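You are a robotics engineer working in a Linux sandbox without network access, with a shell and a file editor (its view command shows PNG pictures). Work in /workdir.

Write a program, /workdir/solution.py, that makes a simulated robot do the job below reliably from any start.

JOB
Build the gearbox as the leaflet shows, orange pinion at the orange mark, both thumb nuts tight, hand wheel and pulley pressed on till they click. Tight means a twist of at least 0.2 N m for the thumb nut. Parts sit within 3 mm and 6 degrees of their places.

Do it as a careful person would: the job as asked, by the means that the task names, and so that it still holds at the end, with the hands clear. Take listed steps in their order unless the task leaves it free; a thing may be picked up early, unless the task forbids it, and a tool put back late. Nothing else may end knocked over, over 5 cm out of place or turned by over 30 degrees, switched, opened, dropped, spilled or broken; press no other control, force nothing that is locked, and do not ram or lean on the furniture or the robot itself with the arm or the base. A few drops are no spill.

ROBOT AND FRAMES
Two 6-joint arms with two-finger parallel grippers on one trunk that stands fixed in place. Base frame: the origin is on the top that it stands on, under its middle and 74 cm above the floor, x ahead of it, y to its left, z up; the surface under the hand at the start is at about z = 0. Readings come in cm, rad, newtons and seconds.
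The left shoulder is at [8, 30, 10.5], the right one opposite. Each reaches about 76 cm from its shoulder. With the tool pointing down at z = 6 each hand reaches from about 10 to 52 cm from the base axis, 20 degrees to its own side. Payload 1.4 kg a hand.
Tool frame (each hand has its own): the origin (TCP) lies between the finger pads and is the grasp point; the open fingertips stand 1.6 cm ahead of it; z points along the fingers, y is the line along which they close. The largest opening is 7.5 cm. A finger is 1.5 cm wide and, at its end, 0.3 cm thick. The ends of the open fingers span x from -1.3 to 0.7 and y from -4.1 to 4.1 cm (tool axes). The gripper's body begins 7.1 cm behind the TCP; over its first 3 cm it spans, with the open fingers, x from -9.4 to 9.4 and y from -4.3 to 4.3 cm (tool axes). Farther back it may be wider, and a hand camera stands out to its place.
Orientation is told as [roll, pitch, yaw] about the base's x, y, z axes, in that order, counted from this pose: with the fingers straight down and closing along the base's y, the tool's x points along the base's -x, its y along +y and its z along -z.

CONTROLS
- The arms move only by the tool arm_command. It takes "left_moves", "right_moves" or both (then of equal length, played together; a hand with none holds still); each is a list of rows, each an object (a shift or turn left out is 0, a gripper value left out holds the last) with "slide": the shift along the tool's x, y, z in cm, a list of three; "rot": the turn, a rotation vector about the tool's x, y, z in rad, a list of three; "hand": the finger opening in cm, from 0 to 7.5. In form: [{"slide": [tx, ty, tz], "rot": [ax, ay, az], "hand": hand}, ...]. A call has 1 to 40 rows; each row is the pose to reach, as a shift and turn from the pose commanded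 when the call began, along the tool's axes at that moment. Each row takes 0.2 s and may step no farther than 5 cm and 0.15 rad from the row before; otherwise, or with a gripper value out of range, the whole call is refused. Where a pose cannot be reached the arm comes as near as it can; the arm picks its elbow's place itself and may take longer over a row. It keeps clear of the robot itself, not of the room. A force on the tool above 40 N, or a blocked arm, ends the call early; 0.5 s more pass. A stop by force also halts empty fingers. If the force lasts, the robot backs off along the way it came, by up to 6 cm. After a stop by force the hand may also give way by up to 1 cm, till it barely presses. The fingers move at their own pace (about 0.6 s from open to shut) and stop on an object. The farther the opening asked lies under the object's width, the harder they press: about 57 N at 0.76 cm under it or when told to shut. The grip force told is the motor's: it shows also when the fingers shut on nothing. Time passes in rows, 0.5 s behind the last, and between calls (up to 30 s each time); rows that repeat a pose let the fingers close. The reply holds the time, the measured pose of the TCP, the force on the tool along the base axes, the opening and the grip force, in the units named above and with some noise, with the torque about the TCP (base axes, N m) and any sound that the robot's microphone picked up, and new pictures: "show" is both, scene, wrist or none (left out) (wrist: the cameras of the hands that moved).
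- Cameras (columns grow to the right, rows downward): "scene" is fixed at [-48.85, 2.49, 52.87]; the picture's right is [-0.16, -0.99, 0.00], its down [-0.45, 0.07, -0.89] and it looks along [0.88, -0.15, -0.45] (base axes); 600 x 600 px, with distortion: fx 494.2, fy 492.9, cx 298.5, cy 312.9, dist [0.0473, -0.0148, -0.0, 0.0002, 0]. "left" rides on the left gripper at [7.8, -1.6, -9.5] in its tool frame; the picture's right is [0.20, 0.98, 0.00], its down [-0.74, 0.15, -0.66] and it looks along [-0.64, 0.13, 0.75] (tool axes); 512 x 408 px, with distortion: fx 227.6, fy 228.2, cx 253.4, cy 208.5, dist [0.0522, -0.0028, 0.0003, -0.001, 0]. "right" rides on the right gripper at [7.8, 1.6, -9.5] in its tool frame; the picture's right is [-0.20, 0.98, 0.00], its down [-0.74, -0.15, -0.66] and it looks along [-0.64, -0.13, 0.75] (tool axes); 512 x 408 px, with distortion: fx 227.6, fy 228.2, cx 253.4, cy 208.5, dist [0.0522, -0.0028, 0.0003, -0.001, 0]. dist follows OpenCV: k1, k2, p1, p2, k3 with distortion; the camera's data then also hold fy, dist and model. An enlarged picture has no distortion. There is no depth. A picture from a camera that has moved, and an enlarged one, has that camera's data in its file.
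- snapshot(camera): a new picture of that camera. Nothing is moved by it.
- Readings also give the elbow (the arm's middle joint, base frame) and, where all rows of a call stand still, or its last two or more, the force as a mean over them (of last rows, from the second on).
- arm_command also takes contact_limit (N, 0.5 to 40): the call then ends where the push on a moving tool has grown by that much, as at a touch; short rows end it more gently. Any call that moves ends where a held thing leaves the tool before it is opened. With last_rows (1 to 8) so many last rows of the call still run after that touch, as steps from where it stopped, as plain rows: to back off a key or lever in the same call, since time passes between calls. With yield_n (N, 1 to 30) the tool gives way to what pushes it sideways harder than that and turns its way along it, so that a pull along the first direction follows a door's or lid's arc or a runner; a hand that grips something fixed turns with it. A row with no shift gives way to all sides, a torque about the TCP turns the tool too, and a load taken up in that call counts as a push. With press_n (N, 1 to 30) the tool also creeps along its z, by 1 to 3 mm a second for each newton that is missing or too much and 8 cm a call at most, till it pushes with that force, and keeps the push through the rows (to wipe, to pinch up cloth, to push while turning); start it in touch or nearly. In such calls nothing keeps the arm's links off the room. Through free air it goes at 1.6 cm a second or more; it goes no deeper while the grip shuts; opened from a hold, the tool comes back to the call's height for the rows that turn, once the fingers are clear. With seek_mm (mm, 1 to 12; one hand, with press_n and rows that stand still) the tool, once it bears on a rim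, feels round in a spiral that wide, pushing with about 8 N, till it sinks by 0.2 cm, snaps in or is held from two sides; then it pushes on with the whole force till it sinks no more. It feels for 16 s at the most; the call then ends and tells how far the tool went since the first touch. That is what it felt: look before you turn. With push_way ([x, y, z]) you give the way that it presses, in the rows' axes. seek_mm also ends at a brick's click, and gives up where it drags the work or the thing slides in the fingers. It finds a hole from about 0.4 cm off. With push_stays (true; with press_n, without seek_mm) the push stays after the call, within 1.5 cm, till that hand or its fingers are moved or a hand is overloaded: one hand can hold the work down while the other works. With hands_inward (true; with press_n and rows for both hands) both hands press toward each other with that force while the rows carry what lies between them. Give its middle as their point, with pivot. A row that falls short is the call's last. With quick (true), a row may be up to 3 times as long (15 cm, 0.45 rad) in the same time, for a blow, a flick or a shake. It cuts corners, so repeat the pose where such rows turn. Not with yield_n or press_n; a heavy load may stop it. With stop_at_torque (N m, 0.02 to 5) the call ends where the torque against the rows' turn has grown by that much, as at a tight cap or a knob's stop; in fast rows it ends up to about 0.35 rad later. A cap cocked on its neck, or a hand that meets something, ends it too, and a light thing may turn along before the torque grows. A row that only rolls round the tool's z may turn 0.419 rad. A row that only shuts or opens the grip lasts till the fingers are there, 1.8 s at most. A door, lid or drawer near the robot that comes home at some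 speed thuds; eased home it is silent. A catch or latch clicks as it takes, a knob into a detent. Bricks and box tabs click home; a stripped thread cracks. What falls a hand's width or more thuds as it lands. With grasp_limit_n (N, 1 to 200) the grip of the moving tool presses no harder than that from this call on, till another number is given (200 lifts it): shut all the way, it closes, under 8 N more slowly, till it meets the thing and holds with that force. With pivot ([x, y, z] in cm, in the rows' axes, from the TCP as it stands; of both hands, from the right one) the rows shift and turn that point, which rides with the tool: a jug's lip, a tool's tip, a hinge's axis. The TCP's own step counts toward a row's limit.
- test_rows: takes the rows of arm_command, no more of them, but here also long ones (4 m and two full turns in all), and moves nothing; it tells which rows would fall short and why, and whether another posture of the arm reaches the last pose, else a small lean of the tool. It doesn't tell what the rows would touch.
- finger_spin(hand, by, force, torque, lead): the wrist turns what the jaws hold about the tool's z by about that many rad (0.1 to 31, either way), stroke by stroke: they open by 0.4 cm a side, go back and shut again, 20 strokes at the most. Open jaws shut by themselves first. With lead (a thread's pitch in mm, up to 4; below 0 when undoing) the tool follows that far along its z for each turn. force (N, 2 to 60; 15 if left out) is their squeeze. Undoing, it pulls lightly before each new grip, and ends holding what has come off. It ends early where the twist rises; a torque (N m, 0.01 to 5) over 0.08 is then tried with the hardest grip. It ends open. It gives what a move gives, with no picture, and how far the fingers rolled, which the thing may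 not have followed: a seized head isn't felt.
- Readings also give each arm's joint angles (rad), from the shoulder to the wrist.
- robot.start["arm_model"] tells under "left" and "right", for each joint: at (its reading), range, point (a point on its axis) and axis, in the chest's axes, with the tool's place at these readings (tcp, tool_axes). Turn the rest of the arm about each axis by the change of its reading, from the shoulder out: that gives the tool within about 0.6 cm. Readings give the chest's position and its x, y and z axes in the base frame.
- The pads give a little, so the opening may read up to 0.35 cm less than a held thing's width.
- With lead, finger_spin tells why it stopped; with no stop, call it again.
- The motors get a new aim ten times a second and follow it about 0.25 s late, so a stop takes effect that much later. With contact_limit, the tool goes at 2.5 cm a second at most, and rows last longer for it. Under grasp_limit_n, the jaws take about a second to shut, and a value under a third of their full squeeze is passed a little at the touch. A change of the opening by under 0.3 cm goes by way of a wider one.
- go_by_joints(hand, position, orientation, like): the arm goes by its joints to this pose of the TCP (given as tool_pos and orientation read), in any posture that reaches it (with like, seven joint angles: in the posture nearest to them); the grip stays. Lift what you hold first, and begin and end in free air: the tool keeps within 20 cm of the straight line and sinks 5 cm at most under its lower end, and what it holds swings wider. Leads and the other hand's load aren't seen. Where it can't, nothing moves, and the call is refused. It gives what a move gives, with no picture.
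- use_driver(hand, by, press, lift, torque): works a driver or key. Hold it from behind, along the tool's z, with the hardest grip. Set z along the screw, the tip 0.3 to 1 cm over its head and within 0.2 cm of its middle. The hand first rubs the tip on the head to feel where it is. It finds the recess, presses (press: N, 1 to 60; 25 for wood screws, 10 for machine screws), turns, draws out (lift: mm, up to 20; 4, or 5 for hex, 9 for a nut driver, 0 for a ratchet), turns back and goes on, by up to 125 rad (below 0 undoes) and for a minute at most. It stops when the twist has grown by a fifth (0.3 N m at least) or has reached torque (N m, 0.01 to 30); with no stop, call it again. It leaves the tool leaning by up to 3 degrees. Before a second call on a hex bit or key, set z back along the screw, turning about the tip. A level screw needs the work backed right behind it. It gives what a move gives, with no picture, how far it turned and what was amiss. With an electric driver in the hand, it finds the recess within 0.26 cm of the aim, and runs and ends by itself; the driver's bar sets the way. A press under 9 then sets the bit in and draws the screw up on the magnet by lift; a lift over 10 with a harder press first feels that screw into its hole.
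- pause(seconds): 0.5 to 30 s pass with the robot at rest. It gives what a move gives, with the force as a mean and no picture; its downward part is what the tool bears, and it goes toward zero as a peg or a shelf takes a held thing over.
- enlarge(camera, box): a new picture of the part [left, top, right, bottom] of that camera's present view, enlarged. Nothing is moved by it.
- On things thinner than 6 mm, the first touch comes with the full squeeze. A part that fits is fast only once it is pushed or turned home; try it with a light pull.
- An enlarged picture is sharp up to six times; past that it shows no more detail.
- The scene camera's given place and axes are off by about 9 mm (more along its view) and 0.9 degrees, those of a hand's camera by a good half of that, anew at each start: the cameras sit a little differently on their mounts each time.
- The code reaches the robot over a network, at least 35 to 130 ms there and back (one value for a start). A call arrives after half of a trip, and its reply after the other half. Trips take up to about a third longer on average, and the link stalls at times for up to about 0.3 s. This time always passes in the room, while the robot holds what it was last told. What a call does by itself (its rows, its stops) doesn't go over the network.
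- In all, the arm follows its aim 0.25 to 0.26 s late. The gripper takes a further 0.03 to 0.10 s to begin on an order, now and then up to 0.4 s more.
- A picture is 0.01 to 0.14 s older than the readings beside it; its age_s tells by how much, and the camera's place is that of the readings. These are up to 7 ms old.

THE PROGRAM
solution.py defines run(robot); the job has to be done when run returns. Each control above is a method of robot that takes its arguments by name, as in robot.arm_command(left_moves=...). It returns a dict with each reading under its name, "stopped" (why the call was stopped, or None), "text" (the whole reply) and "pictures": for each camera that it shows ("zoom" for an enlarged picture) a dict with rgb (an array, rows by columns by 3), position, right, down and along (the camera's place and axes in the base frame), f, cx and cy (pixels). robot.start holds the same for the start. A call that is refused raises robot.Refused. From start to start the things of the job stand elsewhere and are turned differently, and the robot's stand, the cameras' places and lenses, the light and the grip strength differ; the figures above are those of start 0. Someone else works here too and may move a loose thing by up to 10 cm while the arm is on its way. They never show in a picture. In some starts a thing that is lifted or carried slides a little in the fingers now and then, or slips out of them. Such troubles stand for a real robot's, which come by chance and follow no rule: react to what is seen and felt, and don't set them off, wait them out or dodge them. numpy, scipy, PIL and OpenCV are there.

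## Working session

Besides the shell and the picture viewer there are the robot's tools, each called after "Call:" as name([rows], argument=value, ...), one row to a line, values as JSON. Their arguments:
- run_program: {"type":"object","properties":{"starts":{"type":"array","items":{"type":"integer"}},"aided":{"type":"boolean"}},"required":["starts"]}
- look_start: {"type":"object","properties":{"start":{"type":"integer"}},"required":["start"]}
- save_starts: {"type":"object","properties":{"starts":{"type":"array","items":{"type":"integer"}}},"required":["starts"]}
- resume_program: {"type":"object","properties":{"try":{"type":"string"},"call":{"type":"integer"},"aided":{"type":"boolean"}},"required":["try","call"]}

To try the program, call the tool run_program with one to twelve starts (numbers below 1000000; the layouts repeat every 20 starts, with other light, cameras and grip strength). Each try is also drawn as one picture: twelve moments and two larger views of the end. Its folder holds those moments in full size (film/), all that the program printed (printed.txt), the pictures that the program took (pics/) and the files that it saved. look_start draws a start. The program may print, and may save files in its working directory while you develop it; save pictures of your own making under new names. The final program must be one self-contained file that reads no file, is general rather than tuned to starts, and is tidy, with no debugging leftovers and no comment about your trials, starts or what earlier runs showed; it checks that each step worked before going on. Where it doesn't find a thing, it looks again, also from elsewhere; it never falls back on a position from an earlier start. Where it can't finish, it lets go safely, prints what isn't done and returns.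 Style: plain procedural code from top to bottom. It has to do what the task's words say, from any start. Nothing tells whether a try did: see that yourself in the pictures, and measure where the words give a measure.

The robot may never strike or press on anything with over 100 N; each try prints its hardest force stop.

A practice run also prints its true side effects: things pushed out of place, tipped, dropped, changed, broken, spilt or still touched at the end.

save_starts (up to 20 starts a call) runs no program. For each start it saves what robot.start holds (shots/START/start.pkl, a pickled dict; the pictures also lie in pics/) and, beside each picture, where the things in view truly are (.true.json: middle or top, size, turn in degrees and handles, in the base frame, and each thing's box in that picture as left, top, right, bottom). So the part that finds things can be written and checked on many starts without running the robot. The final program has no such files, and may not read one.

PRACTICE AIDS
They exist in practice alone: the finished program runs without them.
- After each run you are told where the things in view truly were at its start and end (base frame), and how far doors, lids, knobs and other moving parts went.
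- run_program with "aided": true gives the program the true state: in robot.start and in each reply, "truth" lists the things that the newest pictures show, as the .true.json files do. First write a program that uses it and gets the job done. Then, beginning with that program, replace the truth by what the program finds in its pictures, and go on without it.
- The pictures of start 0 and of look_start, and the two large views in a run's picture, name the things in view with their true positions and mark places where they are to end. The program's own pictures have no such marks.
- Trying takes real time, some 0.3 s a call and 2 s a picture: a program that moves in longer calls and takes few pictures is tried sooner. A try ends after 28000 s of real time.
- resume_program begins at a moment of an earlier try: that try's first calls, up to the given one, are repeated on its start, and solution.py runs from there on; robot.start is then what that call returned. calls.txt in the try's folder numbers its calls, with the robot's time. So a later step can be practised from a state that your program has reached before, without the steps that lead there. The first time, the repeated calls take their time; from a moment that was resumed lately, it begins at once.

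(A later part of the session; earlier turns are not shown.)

```bash
cd /workdir; wc -l src/*.py; cat src/70_handling.py
```

```text
   147 src/10_geometry.py
   137 src/20_shapes.py
   191 src/30_vision.py
   198 src/40_arms.py
   273 src/50_room.py
   146 src/60_calibration.py
   252 src/65_finding.py
   118 src/68_survey.py
   283 src/70_handling.py
   436 src/80_building.py
  2181 total


# ------------------------------------------------------------------------------ choosing a grip
# A grip is the pose of the thing in the tool frame. A station is a pose at which a thing is to be
# held, with how far the hand must be able to rise from there and how wide its fingers will open.

def grip_of(kind, lean, roll=0.0):
    turn = tool_turn(0, lean, roll)
    height = kind.low + 0.48 * np.cos(lean) + 0.62 * abs(np.sin(lean))
    return inverse(pose((0, 0, height) - turn[:, 2], turn))


def opening(kind, spare=1.4):
    return min(WIDEST, kind.width + spare)


def station(kind, T, rise=None):
    """A station on the table, or with a rise given, on the base."""
    clear = 2.2 if kind in (AXLE, COVER) else min(2.5, kind.height - kind.low + 0.8)
    return SimpleNamespace(pose=T, rise=rise or clear, gap=opening(kind, 0.7 if rise else 1.4), weight=1 if rise else 0.5)


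def reach_cost(arm, T):
    """How awkward a tool pose is for the arm, or None if it is out of reach."""
    joints = joints_for(arm, T, 0.025)
    if joints is None:
        return None
    q = joints - arm.errors[:6]
    spare = np.minimum(q - JOINT_LOW, JOINT_HIGH - q)
    failures = sum(other is arm and length((T - tool)[:2, 3]) < 3 and length(T[:3, :3] - tool[:3, :3]) < 0.5
                   for other, tool in world.failures)
    return 0.2 * q[5] ** 2 + 0.6 * q[4] ** 2 + 5 * max(0, 0.35 - spare[2]) + 8 * np.maximum(0, 0.1 - spare).sum() + 2 * failures


def best_posture(arm, thing, grip, stop):
    """The cost and the tool pose of the best way to hold a thing at a station."""
    kind, choices = thing.kind, []
    for spin in (0, np.pi) if kind is COVER else np.arange(36) * 10 * DEG:
        tool = stop.pose @ upright(0, 0, 0, spin) @ inverse(grip)
        costs = [reach_cost(arm, shifted(tool, (0, 0, z))) for z in (stop.rise, 0)]
        if None not in costs:
            choices.append((max(costs), tool))
    hand, columns, best = hand_balls(arm, stop.gap, False), all_columns([thing]), (np.inf, None)
    point = carry(stop.pose, (0, 0, kind.low / 2 + 0.3))
    aside = columns[np.linalg.norm(columns[:, :2] - point[:2], axis=1) > 0.5]
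    for cost, tool in sorted(choices, key=lambda choice: choice[0]):
        if cost > best[0]:
            break
        room = min(room_at(arm, joints_for(arm, shifted(tool, (0, 0, z))), hand, columns)[0] for z in (0, 1.5, stop.rise))
        body = moved_balls(tool, hand[hand[:, 3] > 0])
        sight = np.c_[point + np.outer(np.linspace(0.15, 0.9, 12), carry(tool, arm.mount[:3, 3]) - point), np.full(12, 0.4)]
        cost += 2.5 * max(0, 0.9 - room) + 0.3 * (column_gaps(sight, aside).min(1) < 0).sum()
        if room > 0.12 and (body[:, 2] - body[:, 3]).min() > 0.6 and cost < best[0]:
            best = (cost, tool)
    return best


def best_grip(arm, thing, stations, limit=np.inf):
    """The cheapest grip by which an arm can hold a thing at all of the stations, if under the limit."""
    kind, best = thing.kind, SimpleNamespace(cost=limit, tool=None)
    rolls = (0, 6, -6, 12, -12) if kind is COVER else (0,)
    tilts = [(lean, roll) for lean in (0, 6, -6, 12, -12, 18, -18, 24, -24, 30, 36, 42) for roll in rolls]
    for lean, roll in sorted(tilts, key=lambda tilt: np.hypot(tilt[0], 2 * tilt[1])):
        grip, cost, tools = grip_of(kind, lean * DEG, roll * DEG), (lean / 20) ** 2 + (roll / 10) ** 2, []
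        for stop in stations:
            if cost < best.cost:
                more, tool = best_posture(arm, thing, grip, stop)
                cost, tools = cost + stop.weight * more, tools + [tool]
        if cost < best.cost:
            best = SimpleNamespace(cost=cost, arm=arm, thing=thing, grip=grip, tool=tools[0])
    return best


def resting_places(thing, arms):
    """Stations at which a thing can be set down, those first that suit the arms best."""
    kind = thing.kind
    if kind is COVER:
        return [station(kind, shifted(world.rest.pose, (0, 0, REST.height)))]
    if kind is AXLE:
        holes = [world.rack.pose @ pose((x, 0, 0.4)) for x in RACK_X]
        return [station(kind, T) for T in holes if all(length((T - other.pose)[:2, 3]) > 1 for other in things_of(AXLE, "loose"))]
    reach = int((kind.radius + 2.5) / CELL) * 2 + 1
    bare = cv2.erode(cv2.blur(world.maps["table"], (3, 3)), np.ones((reach, reach))) > 0.55
    cells = GROUND[::6, ::6][bare[::6, ::6]]
    balls = np.c_[cells, np.zeros(len(cells))]
    room = column_gaps(balls, all_columns([thing]) + (0, 0, 0, 0, 0, 99, 0)).min(1) - kind.radius
    costs = sum((np.linalg.norm(cells - arm.stand[:3, 3], axis=1) - 30) ** 2 for arm in arms) / 40 + 1.5 * np.maximum(0, 7 - room)
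    order = [index for index in np.argsort(costs)[:60] if room[index] > 3 and board_gap(balls[index:index + 1]) > kind.radius + 6]
    return [station(kind, pose(cells[index])) for index in order[:12:2]]


# ------------------------------------------------------------------------------------ measuring

def occluders(skip, near, change=np.eye(4)):
    """The shapes and poses of the things near a place, which may hide others in a picture."""
    return [(thing.kind.shape, change @ thing.pose) for thing in standing_things(skip)
            if length(thing.pose[:2, 3] - near[:2]) < 7 + thing.kind.radius]


def fit_part(view, kind, guess, slack, search, others):
    """Fits a part, trying the turns of its teeth."""
    toothy = kind.period > 0 and kind is not COVER
    slack = np.r_[slack[:2], kind.period / 3 if toothy else slack[2] if kind is COVER else 1e-3, slack[3:]]
    starts = [guess @ upright(0, 0, 0, share * kind.period) for share in ((0, -1 / 3, 1 / 3) if toothy else (0,))]
    return best_of(fit(view, kind.shape, start, slack, search, others) for start in starts)


def measure_rack(view, search):
    """Notes the pose of the rack with the axles in it. Tells whether it is there."""
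    axles = [(AXLE.shape, inverse(world.rack.pose) @ thing.pose) for thing in world.things if thing.holder is world.rack]
    shape = joined([(RACK.shape, np.eye(4))] + axles, 0.3)
    others = occluders([thing for thing in world.things if thing.kind in (RACK, AXLE)], world.rack.pose[:3, 3])
    result = fit(view, shape, world.rack.pose, (0.004, 0.004, 0.05, 1, 1, 0.1), search, others)
    dlog("  rack found %.2f/%d" % (result.found, result.points), "moved mm", (result.pose - world.rack.pose)[:3, 3] * 10)  #D
    if result.found > 0.4:
        move_with(world.rack, result.pose)
    return result.found > 0.4


def missing(arm, thing, margin, search):
    """Looks closely at a loose thing and notes its pose. Gives what is not there: the thing, its rack, or None."""
    kind, racked = thing.kind, thing.holder is world.rack
    view = look(arm, carry(thing.pose, kind.hull), margin + 2.5 * racked)
    keep(view, "stand " + kind.name, guess=thing.pose, kind=kind.name, things=[(t.kind.name, t.pose) for t in standing_things()])  #D
    if racked and not measure_rack(view, search * 1.6):
        return world.rack
    slack, search = ((0.012, 0.012, 0, 0.12, 0.12, 0.03), 0.25) if racked else ((0.004, 0.004, 0.05, 1, 1, 0.12), search)
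    result = fit_part(view, kind, thing.pose, slack, search, occluders([thing], thing.pose[:3, 3]))
    if kind is COVER and result.found < 0.88:
        guesses = [level(thing.pose, z) @ pose((x, 0, 0)) for z in (0, REST.height) for x in (-5, -2.5, 0, 2.5, 5)]
        result = best_of([result] + [fit(view, kind.shape, guess, (0.01, 0.03, 0.08, 1, 1, 0.2), 1.5) for guess in guesses])
    match = match_part(view, kind, result.pose) if kind in ROUND_PARTS else 1.0
    dlog("  stand", kind.name, "found %.2f/%d match %.2f" % (result.found, result.points, match), "moved mm", (result.pose - thing.pose)[:3, 3] * 10, "z %.2f" % result.pose[2, 3])  #D
    if result.found > (0.6 if kind is COVER else 0.25) and match > (0.15 if result.found > 0.7 else 0.35):
        thing.pose = result.pose
        return None
    return thing


def measure_standing(arm, thing, margin, search):
    """Notes the pose of a loose thing, from a second picture if need be. Raises Trouble if it is not there."""
    if not missing(arm, thing, margin, search):
        return
    note_readings(world.robot.pause(seconds=0.5))
    absent = missing(arm, thing, margin + 1, search + 0.6)
    if absent:
        world.mistakes.append((thing.kind, thing.pose[:3, 3]))
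        for other in world.things:
            if other is absent or other.holder is absent:
                other.state = "lost"
        absent.holder = None
        raise Trouble("the " + absent.kind.name + " is not where it was")


def measure_held(arm, view):
    """Notes how the held thing sits in the fingers. That it has slid down is believed only if it shows clearly."""
    kind, guess = arm.held.kind, view.tool @ arm.first_grip
    near = fit_part(view, kind, guess, (0.006, 0.012, 0.01, 0.12, 0.06, 0.05), 0.25, [])
    slid = best_of(fit_part(view, kind, guess @ pose((0, 0, -drop)), (0.01, 0.04, 0.02, 0.07, 0.08, 0.13), 0.3, [])
                   for drop in ((0.25, 0.5, 0.8) if near.found < 0.88 else (0.25,)))
    dlog("  held", kind.name, "found %.2f/%d wide %.2f" % (near.found, near.points, slid.found), "moved mm", (inverse(view.tool) @ near.pose - arm.first_grip)[:3, 3] * 10, "wide", (inverse(view.tool) @ slid.pose - arm.first_grip)[:3, 3] * 10, to_twist(inverse(guess) @ slid.pose)[:2] / DEG, "gap", arm.gap)  #D
    if slid.found > max(near.found + 0.13, 0.6):
        say("slid", kind.name, (inverse(view.tool) @ slid.pose - arm.first_grip)[:3, 3] * 10, to_twist(inverse(guess) @ slid.pose)[:2] / DEG)  #D
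        arm.grip = arm.first_grip = inverse(view.tool) @ slid.pose
    elif near.found > 0.45:
        arm.grip = inverse(view.tool) @ near.pose


# ----------------------------------------------------------------------------- picking, putting

def holding(arm):
    return abs(arm.gap - arm.held.kind.width + 0.1) < 0.4


def foot_now(arm):
    return tool_now(arm) @ arm.grip


def over(arm, T, height, like=None):
    """The tool pose that holds the held thing at a height over T, turned as it is now or in a like pose."""
    spin = wrap(heading((tool_now(arm) if like is None else like) @ arm.grip) - heading(T))
    spin = round(spin / np.pi) * np.pi if arm.held.kind is COVER else spin
    return T @ upright(0, 0, height, spin) @ inverse(arm.grip)


def lift(arm, height):
    """Draws the hand straight up as far as the arm allows, and leaning from there on."""
    here = tool_now(arm)
    steps = np.linspace(0, height, int(height / 0.8) + 2)[1:]
    path = [joints_for(arm, shifted(here, (0, 0, z)), -0.02) for z in steps]
    path = [raised(arm, here, here[2, 3] + z) if joints is None else joints for joints, z in zip(path, steps)]
    corners = [true_joints(arm)] + [joints for joints in path if joints is not None]
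    unstopped(follow(arm, [row for a, b in zip(corners, corners[1:]) for row in np.linspace(a, b, 2 + int(length(b - a) / 0.08))[1:]] or corners))


def shut_on(arm, thing):
    """Shuts the fingers on a thing between them."""
    grip, period = inverse(tool_now(arm)) @ thing.pose, thing.kind.period
    askew = np.arctan2(grip[1, 0], grip[1, 1])
    grip = grip @ upright(0, 0, 0, -(round(askew / period) * period if period else askew))
    set_fingers(arm, 0)
    grip[1, 3] = grip[1, 3] if thing.holder is world.base else -grip[1, 2] * (thing.kind.low + 0.5)
    arm.held, arm.grip, arm.first_grip, thing.state = thing, grip, grip, "held"
    dlog("  shut: gap %.2f" % arm.gap, "grip N", world.last[arm.side + "_grasp_force"])  #D
    if not holding(arm):
        raise Trouble("the fingers missed the " + thing.kind.name)


def reach_for(plan, measure):
    """Brings the open fingers down round a thing, measuring it from afar and from close by."""
    arm, thing, kind = plan.arm, plan.thing, plan.thing.kind
    offset, first_heading = (plan.tool - thing.pose)[:3, 3], heading(thing.pose)

    def grip_pose(height):
        turn = rot((0, 0, wrap(heading(thing.pose) - first_heading) * (kind is COVER)))
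        height += max(0, -0.2 - kind.low - thing.pose[2, 3]) * (kind is COVER)
        return pose(thing.pose[:3, 3] + turn @ offset + (0, 0, height), turn @ plan.tool[:3, :3])

    world.attempted = (arm, plan.tool)
    top = STUD_TOP if thing.holder is world.base else thing.pose[2, 3] + kind.height
    above = top + 1.5 - thing.pose[2, 3] - kind.low
    travel(arm, raised(arm, plan.tool, plan.tool[2, 3] + above), opening(kind, 0.9 if thing.holder is world.base else 1.4))
    measure(arm, thing, 2.0, 1.2)
    arrive(arm, raised(arm, grip_pose(0), grip_pose(above)[2, 3]))
    slide_to(arm, grip_pose(0.7), 0.8)
    measure(arm, thing, 0.8, 0.4)
    settle(arm, grip_pose(0.5))
    slide_to(arm, grip_pose(0), 0.25)
    if length((tool_now(arm) - grip_pose(0))[:3, 3]) > 0.2:
        dlog("  near grip, off mm", (tool_now(arm) - grip_pose(0))[:3, 3] * 10, "F", world.last[arm.side + "_wrist_force"])  #D
        slide_to(arm, grip_pose(0), 0.15)
    dlog("  at grip, off mm", (tool_now(arm) - grip_pose(0))[:3, 3] * 10, "F", world.last[arm.side + "_wrist_force"])  #D
    if length((tool_now(arm) - grip_pose(0))[:3, 3]) > 0.5:
        raise Trouble("the fingers do not get round the " + kind.name)


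def pick(plan):
    arm, thing = plan.arm, plan.thing
    dlog("pick", thing.kind.name, arm.side, "cost %.1f lean %.0f" % (plan.cost, np.arccos(-plan.grip[2, 2]) / DEG), thing.pose[:3, 3])  #D
    reach_for(plan, measure_standing)
    thing.holder = None
    shut_on(arm, thing)
    slide_to(arm, shifted(tool_now(arm), (0, 0, station(thing.kind, thing.pose).rise)), 0.6)
    if not holding(arm):
        raise Trouble("the " + thing.kind.name + " slipped out")


def let_go(arm, holder, rise):
    """Opens the fingers and draws them up clear of the thing."""
    relax(arm)
    thing = arm.held
    thing.pose, thing.state, thing.holder = foot_now(arm), "built" if holder is world.base else "loose", holder
    arm.held = None
    set_fingers(arm, opening(thing.kind, 0.8))
    lift(arm, rise)


def put_down(arm, stops):
    """Sets the held thing down at the first of the stations that the arm can serve."""
    thing, kind = arm.held, arm.held.kind
    choices = [(*best_posture(arm, thing, arm.grip, stop), stop, rank) for rank, stop in enumerate(stops)]
    cost, tool, stop, _ = min(choices, key=lambda choice: choice[0] + choice[3], default=(np.inf, None, None, 0))
    if tool is None:
        raise Trouble("there is no place to put the " + kind.name)
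    dlog("put down", kind.name, stop.pose[:3, 3], "cost %.1f" % cost)  #D
    world.attempted = (arm, tool)
    travel(arm, raised(arm, tool, tool[2, 3] + stop.rise + 1))
    view = look(arm, carry(stop.pose, kind.hull * (1, 1, 2)), 3.5)
    measure_held(arm, view)
    if kind is AXLE:
        before = world.rack.pose
        measure_rack(view, 0.6)
        stop.pose = world.rack.pose @ inverse(before) @ stop.pose
    elif kind is not COVER and share_of(view, "table", carry(stop.pose, np.vstack([ring(r, r, 0) for r in (kind.radius, kind.radius + 1)]))) < 0.3:
        raise Trouble("the place for the " + kind.name + " is not free")
    slide_to(arm, over(arm, stop.pose, 1.9 if kind is AXLE else 0.6, tool), 0.8)
    settle(arm, over(arm, stop.pose, 1.9 if kind is AXLE else 0.6))
    slide_to(arm, over(arm, stop.pose, -0.3), 0.15, touching=True)
    dlog("  down mm", (foot_now(arm) - stop.pose)[:3, 3] * 10, "F", world.last[arm.side + "_wrist_force"])  #D
    if (foot_now(arm) - stop.pose)[2, 3] > 0.6:
        raise Trouble("the " + kind.name + " does not go down")
    let_go(arm, world.rack if kind is AXLE else None, kind.height - kind.low + 1)
    thing.pose = stop.pose if kind is AXLE else level(thing.pose, stop.pose[2, 3])
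```

```bash
cd /workdir; cat src/80_building.py
```

```text
# ------------------------------------------------------------------------------------- building
# A seat is a part's place on the base: x along the base, z of its foot, and the z of the mouth,
# where its foot first meets the hole or the post that takes it.

RELAY_COST = 3.0
NUT_START = 6.7


def make_seat(kind, x, z, mouth, label):
    return SimpleNamespace(kind=kind, x=x, z=z, mouth=mouth, label=label, thing=None, home=False, done=False)


def leaflet_steps():
    first, second, third, fourth = AXLE_X
    return ([make_seat(AXLE, x, 0.4, BUSHING_TOP, "axle %d" % (k + 1)) for k, x in enumerate(AXLE_X)]
            + [make_seat(SPACER, third, 1.8, AXLE_TOP, "spacer on axle 3"),
               make_seat(SPACER, fourth, 1.8, AXLE_TOP, "lower spacer on axle 4"),
               make_seat(SPACER, fourth, 3.0, AXLE_TOP, "upper spacer on axle 4"),
               make_seat(PINION, first, 1.8, AXLE_TOP, "pinion"),
               make_seat(DOUBLE_GEAR, second, 1.8, AXLE_TOP, "double gear on axle 2"),
               make_seat(DOUBLE_GEAR, third, 3.0, AXLE_TOP, "double gear on axle 3"),
               make_seat(SPACER, second, 4.2, AXLE_TOP, "spacer on axle 2"),
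               make_seat(OUTPUT_GEAR, fourth, 4.2, AXLE_TOP, "output gear")]
            + [make_seat(SLEEVE, x, PLATE_TOP, STUD_TOP, "sleeve %d" % (k + 1)) for k, x in enumerate(STUD_X)]
            + [make_seat(COVER, 0.0, COVER_FOOT, STUD_TOP, "cover")]
            + [make_seat(NUT, x, COVER_TOP, STUD_TOP, "thumb nut %d" % (k + 1)) for k, x in enumerate(STUD_X)]
            + [make_seat(PULLEY, fourth, 6.2, STUD_TOP, "pulley"), make_seat(WHEEL, first, 6.2, STUD_TOP, "hand wheel")])


def seat_pose(seat, z=None):
    return world.base.pose @ pose((seat.x, 0, seat.z if z is None else z))


def seat_station(seat):
    z = NUT_START if seat.kind is NUT else seat.z
    return station(seat.kind, seat_pose(seat, z), seat.mouth + 0.6 - z)


def fetch(seat):
    """Picks up a part for the seat, by way of the table if another grip or the other arm suits it much better."""
    for _ in range(3):
        if things_of(seat.kind, "lost"):
            search(things_of(seat.kind, "lost"), 5 if things_of(seat.kind, "loose") else 40)
        if not things_of(seat.kind, "loose"):
            raise GiveUp("the " + seat.kind.name + " is nowhere to be seen")
        pairs = sorted(((arm, thing) for arm in world.arms for thing in things_of(seat.kind, "loose")),
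                       key=lambda pair: abs(length((pair[1].pose - pair[0].stand)[:2, 3]) - 30))
        best, goal, relay = SimpleNamespace(cost=np.inf, tool=None), seat_station(seat), None
        for arm, thing in pairs:
            plan = best_grip(arm, thing, [station(thing.kind, thing.pose), goal], best.cost)
            best = best if plan.tool is None else plan
        for taker in world.arms if best.cost > RELAY_COST else ():
            last = best_grip(taker, pairs[0][1], [goal], best.cost - RELAY_COST)
            for giver, thing in pairs if last.tool is not None else ():
                first = best_grip(giver, thing, [station(thing.kind, thing.pose)], best.cost - RELAY_COST - last.cost)
                for stop in resting_places(thing, (giver, taker)) if first.tool is not None else ():
                    cost = RELAY_COST + first.cost + last.cost + sum(
                        stop.weight * best_posture(plan.arm, thing, plan.grip, stop)[0] for plan in (first, last))
                    if cost < best.cost:
                        best, relay = SimpleNamespace(**{**vars(first), "cost": cost}), stop
        if best.tool is None:
            for _, thing in pairs:
                (thing.holder or thing).state = thing.state = "lost"
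            raise Trouble("no hand can bring a " + seat.kind.name + " to its place")
        pick(best)
        if relay is None:
            return best.arm
        put_down(best.arm, [relay])
    raise Trouble("the " + seat.kind.name + " was handed about in vain")


def measure_base(view, search=0.5):
    """Notes the base's pose as this picture shows it. Raises Trouble if it is not there."""
    held = [(view.arm.held.kind.shape, view.tool @ view.arm.grip)] if view.arm.held else []
    result = base_in_view(view, level(world.base.pose), (0.004, 0.004, 0.01, 0.3, 0.3, 0.08), search, held)
    if result is None:
        world.base.state = "lost"
        raise Trouble("the base is not where it was")
    if result.found > 0.35:
        move_with(world.base, result.pose)


def look_at_seat(arm, seat, search=0.5):
    """Measures the held part and its seat in one picture. Gives the pose of the seat's mouth."""
    points = np.vstack([carry(foot_now(arm), seat.kind.hull), [seat_pose(seat, z)[:3, 3] for z in (seat.mouth, PLATE_TOP)]])
    view = look(arm, points, 1.8 + 2 * search)
    keep(view, "seat " + seat.label, base=world.base.pose, grip=arm.grip, kind=seat.kind.name, x=seat.x, things=[(t.kind.name, t.pose) for t in standing_things()])  #D
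    measure_held(arm, view)
    if seat.kind is not COVER or search > 0.5:
        measure_base(view, search)
    mouth = seat_pose(seat, seat.mouth)
    if seat.mouth == AXLE_TOP:
        axles = [thing for thing in things_of(AXLE, "built") if length((thing.pose - mouth)[:2, 3]) < 1]
        others = occluders(axles, mouth[:3, 3]) + [(seat.kind.shape, view.tool @ arm.grip)]
        result = fit(view, AXLE.shape, seat_pose(seat, 0.4), (0.012, 0.012, 1e-3, 0.03, 0.03, 0.03), 0.15, others)
        dlog("  axle found %.2f/%d" % (result.found, result.points), "tip off mm", (carry(result.pose, (0, 0, 5.6)) - mouth[:3, 3]) * 10)  #D
        if result.found > 0.3:
            mouth[:3, 3] = carry(result.pose, (0, 0, AXLE.height))
    return mouth


def height_over(arm, seat):
    return (foot_now(arm) - seat_pose(seat))[2, 3]


def sinks(arm, mouth, depth):
    """Lowers the held part gently to a depth below the mouth. Tells whether it has gone there."""
    slide_to(arm, over(arm, mouth, -depth), 0.16, touching=True)
    dlog("  entered mm", (foot_now(arm) - mouth)[:3, 3] * 10, "F", world.last[arm.side + "_wrist_force"])  #D
    return (foot_now(arm) - mouth)[2, 3] < 0.4 - depth


def enter(arm, seat):
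    """Steers the held part over its seat and lowers it till its hole or its post has taken it."""
    stop = seat_station(seat)
    _, tool = best_posture(arm, arm.held, arm.grip, stop)
    if tool is None:
        put_down(arm, resting_places(arm.held, [arm]))
        raise Trouble("the seat is out of reach with this grip")
    world.attempted = (arm, tool)
    lookout = tool
    if seat.kind is COVER:
        lookout = min((tool @ pose((0, y, 0)) for y in (-6, 6)), key=lambda T: abs(length((T - arm.stand)[:2, 3]) - 30))
    travel(arm, raised(arm, lookout, tool[2, 3] + stop.rise + 2.2))
    mouth = look_at_seat(arm, seat, 1.0)
    arrive(arm, raised(arm, over(arm, mouth, 0.9, tool), 0))
    for nearer, aside in ((0, 0), (0.13, 0), (-0.13, 0), (0, 0.12), (0, -0.12), (0.26, 0), (-0.26, 0)):
        settle(arm, over(arm, mouth, 0.5))
        mouth = look_at_seat(arm, seat)
        toward = (tool_now(arm) @ camera_in_tool(arm) - mouth)[:3, 3] * (1, 1, 0)
        toward /= length(toward)
        aim = shifted(mouth, nearer * toward + aside * np.cross((0, 0, 1), toward))
        for _ in range(3):
            miss = foot_now(arm) - aim
            dlog("  hover miss mm", miss[:3, 3] * 10, "tilt", miss[:2, 2] / DEG)  #D
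            if length(miss[:2, 3]) < 0.06 and length(miss[:2, 2]) < 1.5 * DEG:
                break
            settle(arm, over(arm, aim, 0.5))
        if all(sinks(arm, aim, depth) for depth in ((0.85, 1.4) if seat.kind is AXLE else (0.85,))):
            return
        keep(look(arm, [mouth[:3, 3]], 4), "blocked")  #D
        slide_to(arm, over(arm, aim, 0.7), 0.5)
    if world.failures and seat.kind is not AXLE:
        put_down(arm, resting_places(arm.held, [arm]))
    raise Trouble("the " + seat.kind.name + " does not go in")


def push_down(arm, seat):
    """Lowers the held part by stages till it sticks or sits. Gives its height over the seat."""
    goal = np.inf
    while goal > -0.35 and height_over(arm, seat) < goal + 0.5:
        goal = max(-0.35, min(goal, height_over(arm, seat)) - 1.4)
        slide_to(arm, over(arm, seat_pose(seat), goal), 0.3, touching=True)
    dlog("  home mm", (foot_now(arm) - seat_pose(seat))[:3, 3] * 10, "F", world.last[arm.side + "_wrist_force"])  #D
    return height_over(arm, seat)


def work_home(arm, seat):
    """Pushes the held part down to its seat, and wiggles it where it sticks."""
    height = push_down(arm, seat)
    for size in (1.0, 1.3, 1.6):
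        if height < 0.22:
            return
        middle = over(arm, seat_pose(seat), height - 0.45) @ arm.grip
        twist = 0.0 if seat.kind is COVER else 0.14
        poses = [middle @ upright(0.12 * size * np.cos(a), 0.12 * size * np.sin(a), 0, twist * size * np.sin(a / 2))
                 for a in np.linspace(0, 4 * np.pi, 21)]
        path = [joints_for(arm, T @ inverse(arm.grip), -0.05) for T in poses + [middle]]
        if all(joints is not None for joints in path):
            unstopped(follow(arm, path, touching=True))
        height = push_down(arm, seat)


def press_on(arm, seat):
    """Presses the held wheel or pulley down till it clicks."""
    home = over(arm, seat_pose(seat), 0)
    for beyond in np.arange(0.3, 1.9, 0.25):
        path = [joints_for(arm, shifted(home, (0, 0, -depth)), -0.05) for depth in (beyond - 0.12, beyond)]
        if any(joints is None for joints in path):
            break
        unstopped(follow(arm, path, touching=True))
        dlog("  press mm", (foot_now(arm) - seat_pose(seat))[:3, 3] * 10, "F", world.last[arm.side + "_wrist_force"], world.heard)  #D
        if "snap" in world.heard or "click" in world.heard:
            seat.home = True
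            break


def measure_seated(arm, thing, margin=2.0, search=0.6):
    """Notes how high a part sits on its post. Tells whether the picture shows that."""
    seat = next(seat for seat in world.seats if seat.thing is thing)
    view = look(arm, np.vstack([carry(thing.pose, thing.kind.hull), seat_pose(seat, PLATE_TOP)[:3, 3]]), margin + 1)
    keep(view, "seated " + seat.label, base=world.base.pose, kind=seat.kind.name, guess=thing.pose, things=[(t.kind.name, t.pose) for t in standing_things()])  #D
    measure_base(view)
    others, play = ([], 0.2) if seat.z > COVER_FOOT else (occluders([thing], thing.pose[:3, 3]), 0.04)
    results = []
    for z in {round(z, 1) for z in (seat.z, (inverse(world.base.pose) @ thing.pose)[2, 3])}:
        guess = seat_pose(seat, z) @ upright(0, 0, 0, wrap(heading(thing.pose) - heading(world.base.pose)))
        results.append(fit_part(view, thing.kind, guess, (0.01, 0.01, 0.004, play, play, 0.5), search, others))
    best = best_of(results)
    dlog("  seated", seat.label, "found %.2f/%d" % (best.found, best.points), "off mm", (inverse(seat_pose(seat)) @ best.pose)[:3, 3] * 10)  #D
    if best.found > 0.3:
        thing.pose = best.pose
    return best.found > 0.3


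def seated_height(seat):
    return (inverse(seat_pose(seat)) @ seat.thing.pose)[2, 3]


def take_hold(seat):
    """Grips a part that sits on its post."""
    thing, best = seat.thing, SimpleNamespace(cost=np.inf, tool=None)
    for arm in world.arms:
        plan = best_grip(arm, thing, [station(seat.kind, thing.pose, STUD_TOP - seat.z)], best.cost)
        best = best if plan.tool is None else plan
    if best.tool is None:
        raise GiveUp("no hand can get at the " + seat.label)
    reach_for(best, measure_seated)
    shut_on(best.arm, thing)
    return best.arm


def seat_part(arm, seat):
    """Brings the held part home on its post, lets it go and looks whether it sits."""
    if seat.kind in (WHEEL, PULLEY):
        press_on(arm, seat)
    elif seat.kind is not NUT:
        work_home(arm, seat)
    felt = height_over(arm, seat)
    let_go(arm, world.base, max(seat.mouth + 0.6, seat.z + seat.kind.height + 0.8 - seat.kind.low) - seat.z - felt)
    seat.thing.pose = seat_pose(seat, seat.z + max(felt, 0)) @ upright(0, 0, 0, wrap(heading(seat.thing.pose) - heading(world.base.pose)))
    if not measure_seated(arm, seat.thing):
        lift(arm, 1.5)
        if not measure_seated(arm, seat.thing, 2.5, 0.9):
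            seat.thing.state, seat.thing.holder, seat.thing, seat.home = "lost", None, None, False
            raise Trouble("the " + seat.label + " is not on its post")
    if seat.kind not in (WHEEL, PULLEY):
        seat.home = seated_height(seat) < (1.1 if seat.kind is NUT else 0.25) or felt < 0.12
    if not seat.home:
        raise Trouble("the " + seat.label + " is not home")
    if seat.kind is not NUT:
        spin = wrap(heading(seat.thing.pose) - heading(world.base.pose))
        seat.thing.pose = seat_pose(seat) @ upright(0, 0, 0, spin * (seat.kind is not COVER))


# ------------------------------------------------------------------------------------- screwing
# The wrist's torque reading includes the joints' friction, so it is taken against a stroke made
# with open fingers.

STROKE_STEP, FIRM_TWIST, TIGHT_TWIST = 0.1, 0.17, 0.4
LEAD = 0.125 / (2 * np.pi)


def nut_strokes(arm, seat, lean):
    """The longest clockwise run of turns about the nut through which the hand can hold it."""
    grip, runs = grip_of(NUT, lean), [[]]
    hand, columns = hand_balls(arm, opening(NUT, 1.0), False), all_columns([seat.thing])
    for spin in np.arange(4 * np.pi, 0, -STROKE_STEP):
        tool = upright(*seat_pose(seat)[:3, 3], spin) @ inverse(grip)
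        low, high = (joints_for(arm, shifted(tool, (0, 0, z)), 0.05) for z in (0, 1.5))
        if low is not None and high is not None and low[2] > -1.0 and room_at(arm, low, hand, columns)[0] > 0.25:
            runs[-1].append(spin)
        elif runs[-1]:
            runs.append([])
    longest = max(runs, key=len)
    spins = longest[max(0, (len(longest) - 31) // 2):][:31]
    worth = len(spins) - (lean / (6 * DEG)) ** 2 - 6 * sum(arm is other for other, _ in world.failures)
    return SimpleNamespace(arm=arm, thing=seat.thing, grip=grip, spins=spins, worth=worth if len(spins) > 6 else -np.inf)


def turn_through(arm, nut, grip, spins, rest):
    """Turns the hand about the nut. Gives the twist that it reads at the end."""
    path = [joints_for(arm, upright(*nut.pose[:3, 3], spin) @ inverse(grip), -0.1) for spin in spins]
    if any(joints is None for joints in path):
        raise Trouble("a pose is out of reach")
    return unstopped(follow(arm, path, rest=rest, touching=arm.held is nut))[arm.side + "_wrist_torque"][2]


def screw_stroke(plan, idle):
    """One stroke with the nut in the fingers, about the axis that they feel. Gives the last turn and the twist there."""
    arm, nut, spins = plan.arm, plan.thing, plan.spins
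    settle(arm, upright(*nut.pose[:3, 3], spins[0]) @ inverse(plan.grip))
    shut_on(arm, nut)
    spin, twist, grip = spins[0], 0.0, pose(arm.grip[:3, 3] * (1, 0, 1), plan.grip[:3, :3])
    nut.pose = tool_now(arm) @ grip
    while spin > spins[-1] + 0.05 and twist < TIGHT_TWIST:
        steps = np.maximum(spin - STROKE_STEP * (np.arange(1, 4) if twist < FIRM_TWIST else np.array([0.7])), spins[-1])
        nut.pose[2, 3] -= LEAD * (spin - steps[-1])
        spin = steps[-1]
        twist = turn_through(arm, nut, grip, steps, 2) - np.interp(spin, *idle)
        world.twists.append(twist); world.drags.append(np.r_[(tool_now(arm) @ grip - nut.pose)[:3, 3] * 10, world.last[arm.side + "_wrist_force"]])  #D
        nut.pose[:2, 3] += 0.5 * (tool_now(arm) @ grip - nut.pose)[:2, 3]
        if not holding(arm):
            raise Trouble("the thumb nut slipped out")
    relax(arm)
    nut.state, arm.held = "built", None
    set_fingers(arm, opening(NUT, 1.0))
    return spin, twist


def screw_down(seat):
    """Turns the nut down its stud, stroke by stroke, till it is tight on the cover."""
    plans = [nut_strokes(arm, seat, lean * DEG) for arm in world.arms for lean in (0, 8, -8, 16, 24)]
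    plan = max(plans, key=lambda plan: plan.worth)
    if plan.worth == -np.inf:
        raise GiveUp("no hand can turn the " + seat.label)
    arm, nut, spins = plan.arm, seat.thing, plan.spins
    plan.tool = upright(*nut.pose[:3, 3], spins[0]) @ inverse(plan.grip)
    dlog("screw", arm.side, len(plan.spins), "lean %.0f" % (np.arccos(-plan.grip[2, 2]) / DEG))  #D
    reach_for(plan, measure_seated)
    idle = [(spins[:mark + 3][-1], turn_through(arm, nut, plan.grip, spins[mark:mark + 3], 2)) for mark in range(1, len(spins), 3)]
    idle, spin, turned_by = np.transpose(idle[::-1]), spins[-1], 0.0
    dlog("  idle", idle[1][::-1])  #D
    while turned_by < 60:
        turn_through(arm, nut, plan.grip, np.linspace(spin, spins[0], int((spins[0] - spin) / 0.125) + 2), 1)
        if not measure_seated(arm, nut, 0.8, 0.4):
            raise Trouble("the " + seat.label + " is not to be seen on its stud")
        world.twists, world.drags = [], []  #D
        spin, twist = screw_stroke(plan, idle)
        turned_by += spins[0] - spin
        dlog("  stroke %.1f" % turned_by, np.array(world.twists), "drag", np.abs(world.drags).max(0), "mean", np.mean(world.drags, 0))  #D
        if twist >= TIGHT_TWIST:
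            lift(arm, 2.5)
            if measure_seated(arm, nut) and seated_height(seat) > 0.25:
                raise Trouble("the " + seat.label + " binds above the cover")
            return
    raise Trouble("the " + seat.label + " does not get tight")


# -------------------------------------------------------------------------------------- the job

def note_dropped(thing, T):
    """Notes that a thing has left the fingers over a place. It is first looked for there."""
    places = [stop.pose for stop in resting_places(thing, world.arms)] if thing.kind in (AXLE, COVER) else []
    near = [place for place in places if length((place - T)[:2, 3]) < 1.5]
    thing.pose, thing.state = near[0] if near else T, "lost" if thing.kind is AXLE and not near else "loose"
    thing.holder = world.rack if thing.kind is AXLE and near else None


def recover():
    """After trouble: notes what has left the fingers, and draws a low hand up."""
    if world.attempted:
        world.failures.append(world.attempted)
    for arm in world.arms:
        relax(arm)
        thing = arm.held
        if thing and thing.holder is world.base:
            thing.state, arm.held = "built", None
        elif thing and not holding(arm):
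            note_dropped(thing, level(foot_now(arm)))
            arm.held = None
        if thing and not arm.held or not arm.held and arm.gap < 3.0 and tool_now(arm)[2, 3] < 9:
            set_fingers(arm, opening(thing.kind, 0.8) if thing else arm.gap + 0.6)
        lowest = moved_balls(tool_now(arm), hand_balls(arm, arm.gap))[:, 2].min()
        if lowest < STUD_TOP + 0.8:
            try:
                lift(arm, STUD_TOP + 1 - lowest)
            except Trouble:
                continue


def build(seat):
    """Does one step of the leaflet, and tries again in another way after trouble."""
    world.failures, world.heard = [], ""
    for _ in range(9):
        world.attempted = None
        try:
            if world.base.state == "lost" and not search([world.base], 30):
                raise GiveUp("the base is nowhere to be seen")
            if seat.thing is None:
                arm = next((arm for arm in world.arms if arm.held), None) or fetch(seat)
                enter(arm, seat)
                seat.thing, arm.held.holder = arm.held, world.base
                seat_part(arm, seat)
            elif not seat.home:
                seat_part(take_hold(seat), seat)
            if seat.kind is NUT:
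                screw_down(seat)
            seat.done = True
            return
        except (Trouble, world.robot.Refused) as trouble:
            say("!", seat.label + ":", trouble)  #D
            last_trouble = trouble
            recover()
    raise GiveUp(seat.label + ": " + str(last_trouble))


def clear_hands():
    """Sets down what a hand still holds, and draws both arms in."""
    for arm in world.arms:
        for _ in range(3):
            try:
                if arm.held:
                    put_down(arm, resting_places(arm.held, [arm]))
                if tool_now(arm)[2, 3] < 17:
                    swing = max((arm.home[0], arm.q[0]), key=lambda swing: room_at(
                        arm, tucked(arm, swing, 5), hand_balls(arm, arm.gap), all_columns())[0])
                    travel(arm, tucked(arm, swing, 5))
                break
            except (Trouble, world.robot.Refused):
                recover()


def make_thing(kind, T=None, holder=None):
    """A thing is lost, loose, held, built or fixed. Its holder is the base or the rack that it stands in."""
    return SimpleNamespace(kind=kind, pose=np.eye(4) if T is None else T, state="lost", holder=holder, seen=False)


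def begin(robot):
    world.robot, world.dice, world.seats = robot, np.random.default_rng(1), leaflet_steps()
    world.robot = Tap(robot)  #D
    world.arms = [make_arm(side, robot.start) for side in STANDS]
    world.base, world.rack, world.rest, world.cover = (make_thing(kind) for kind in (BASE, RACK, REST, COVER))
    world.things = ([world.base, world.rack, world.rest, world.cover]
                    + [make_thing(AXLE, pose((x, 0, 0.4)), world.rack) for x in RACK_X]
                    + [make_thing(seat.kind) for seat in world.seats if seat.kind in ROUND_PARTS])
    world.boards, world.mistakes, world.failures, world.attempted, world.heard = [], [], [], None, ""


def run(robot):
    begin(robot)
    try:
        survey() if not resumed(robot) else None  #D
        survey()  #C
        for seat in world.seats:
            if seat.done: continue  #D
            save_state(); dlog("==", seat.label, "cpu %.0f" % time.process_time())  #D
            build(seat)
    except (GiveUp, Trouble, robot.Refused) as trouble:
        print("Stopped:", trouble)
    clear_hands()
    undone = [seat.label for seat in world.seats if not seat.done]
    print("Not done: " + ", ".join(undone) if undone else "The gearbox is built.")
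    say("cpu %.0f" % time.process_time())  #D
```

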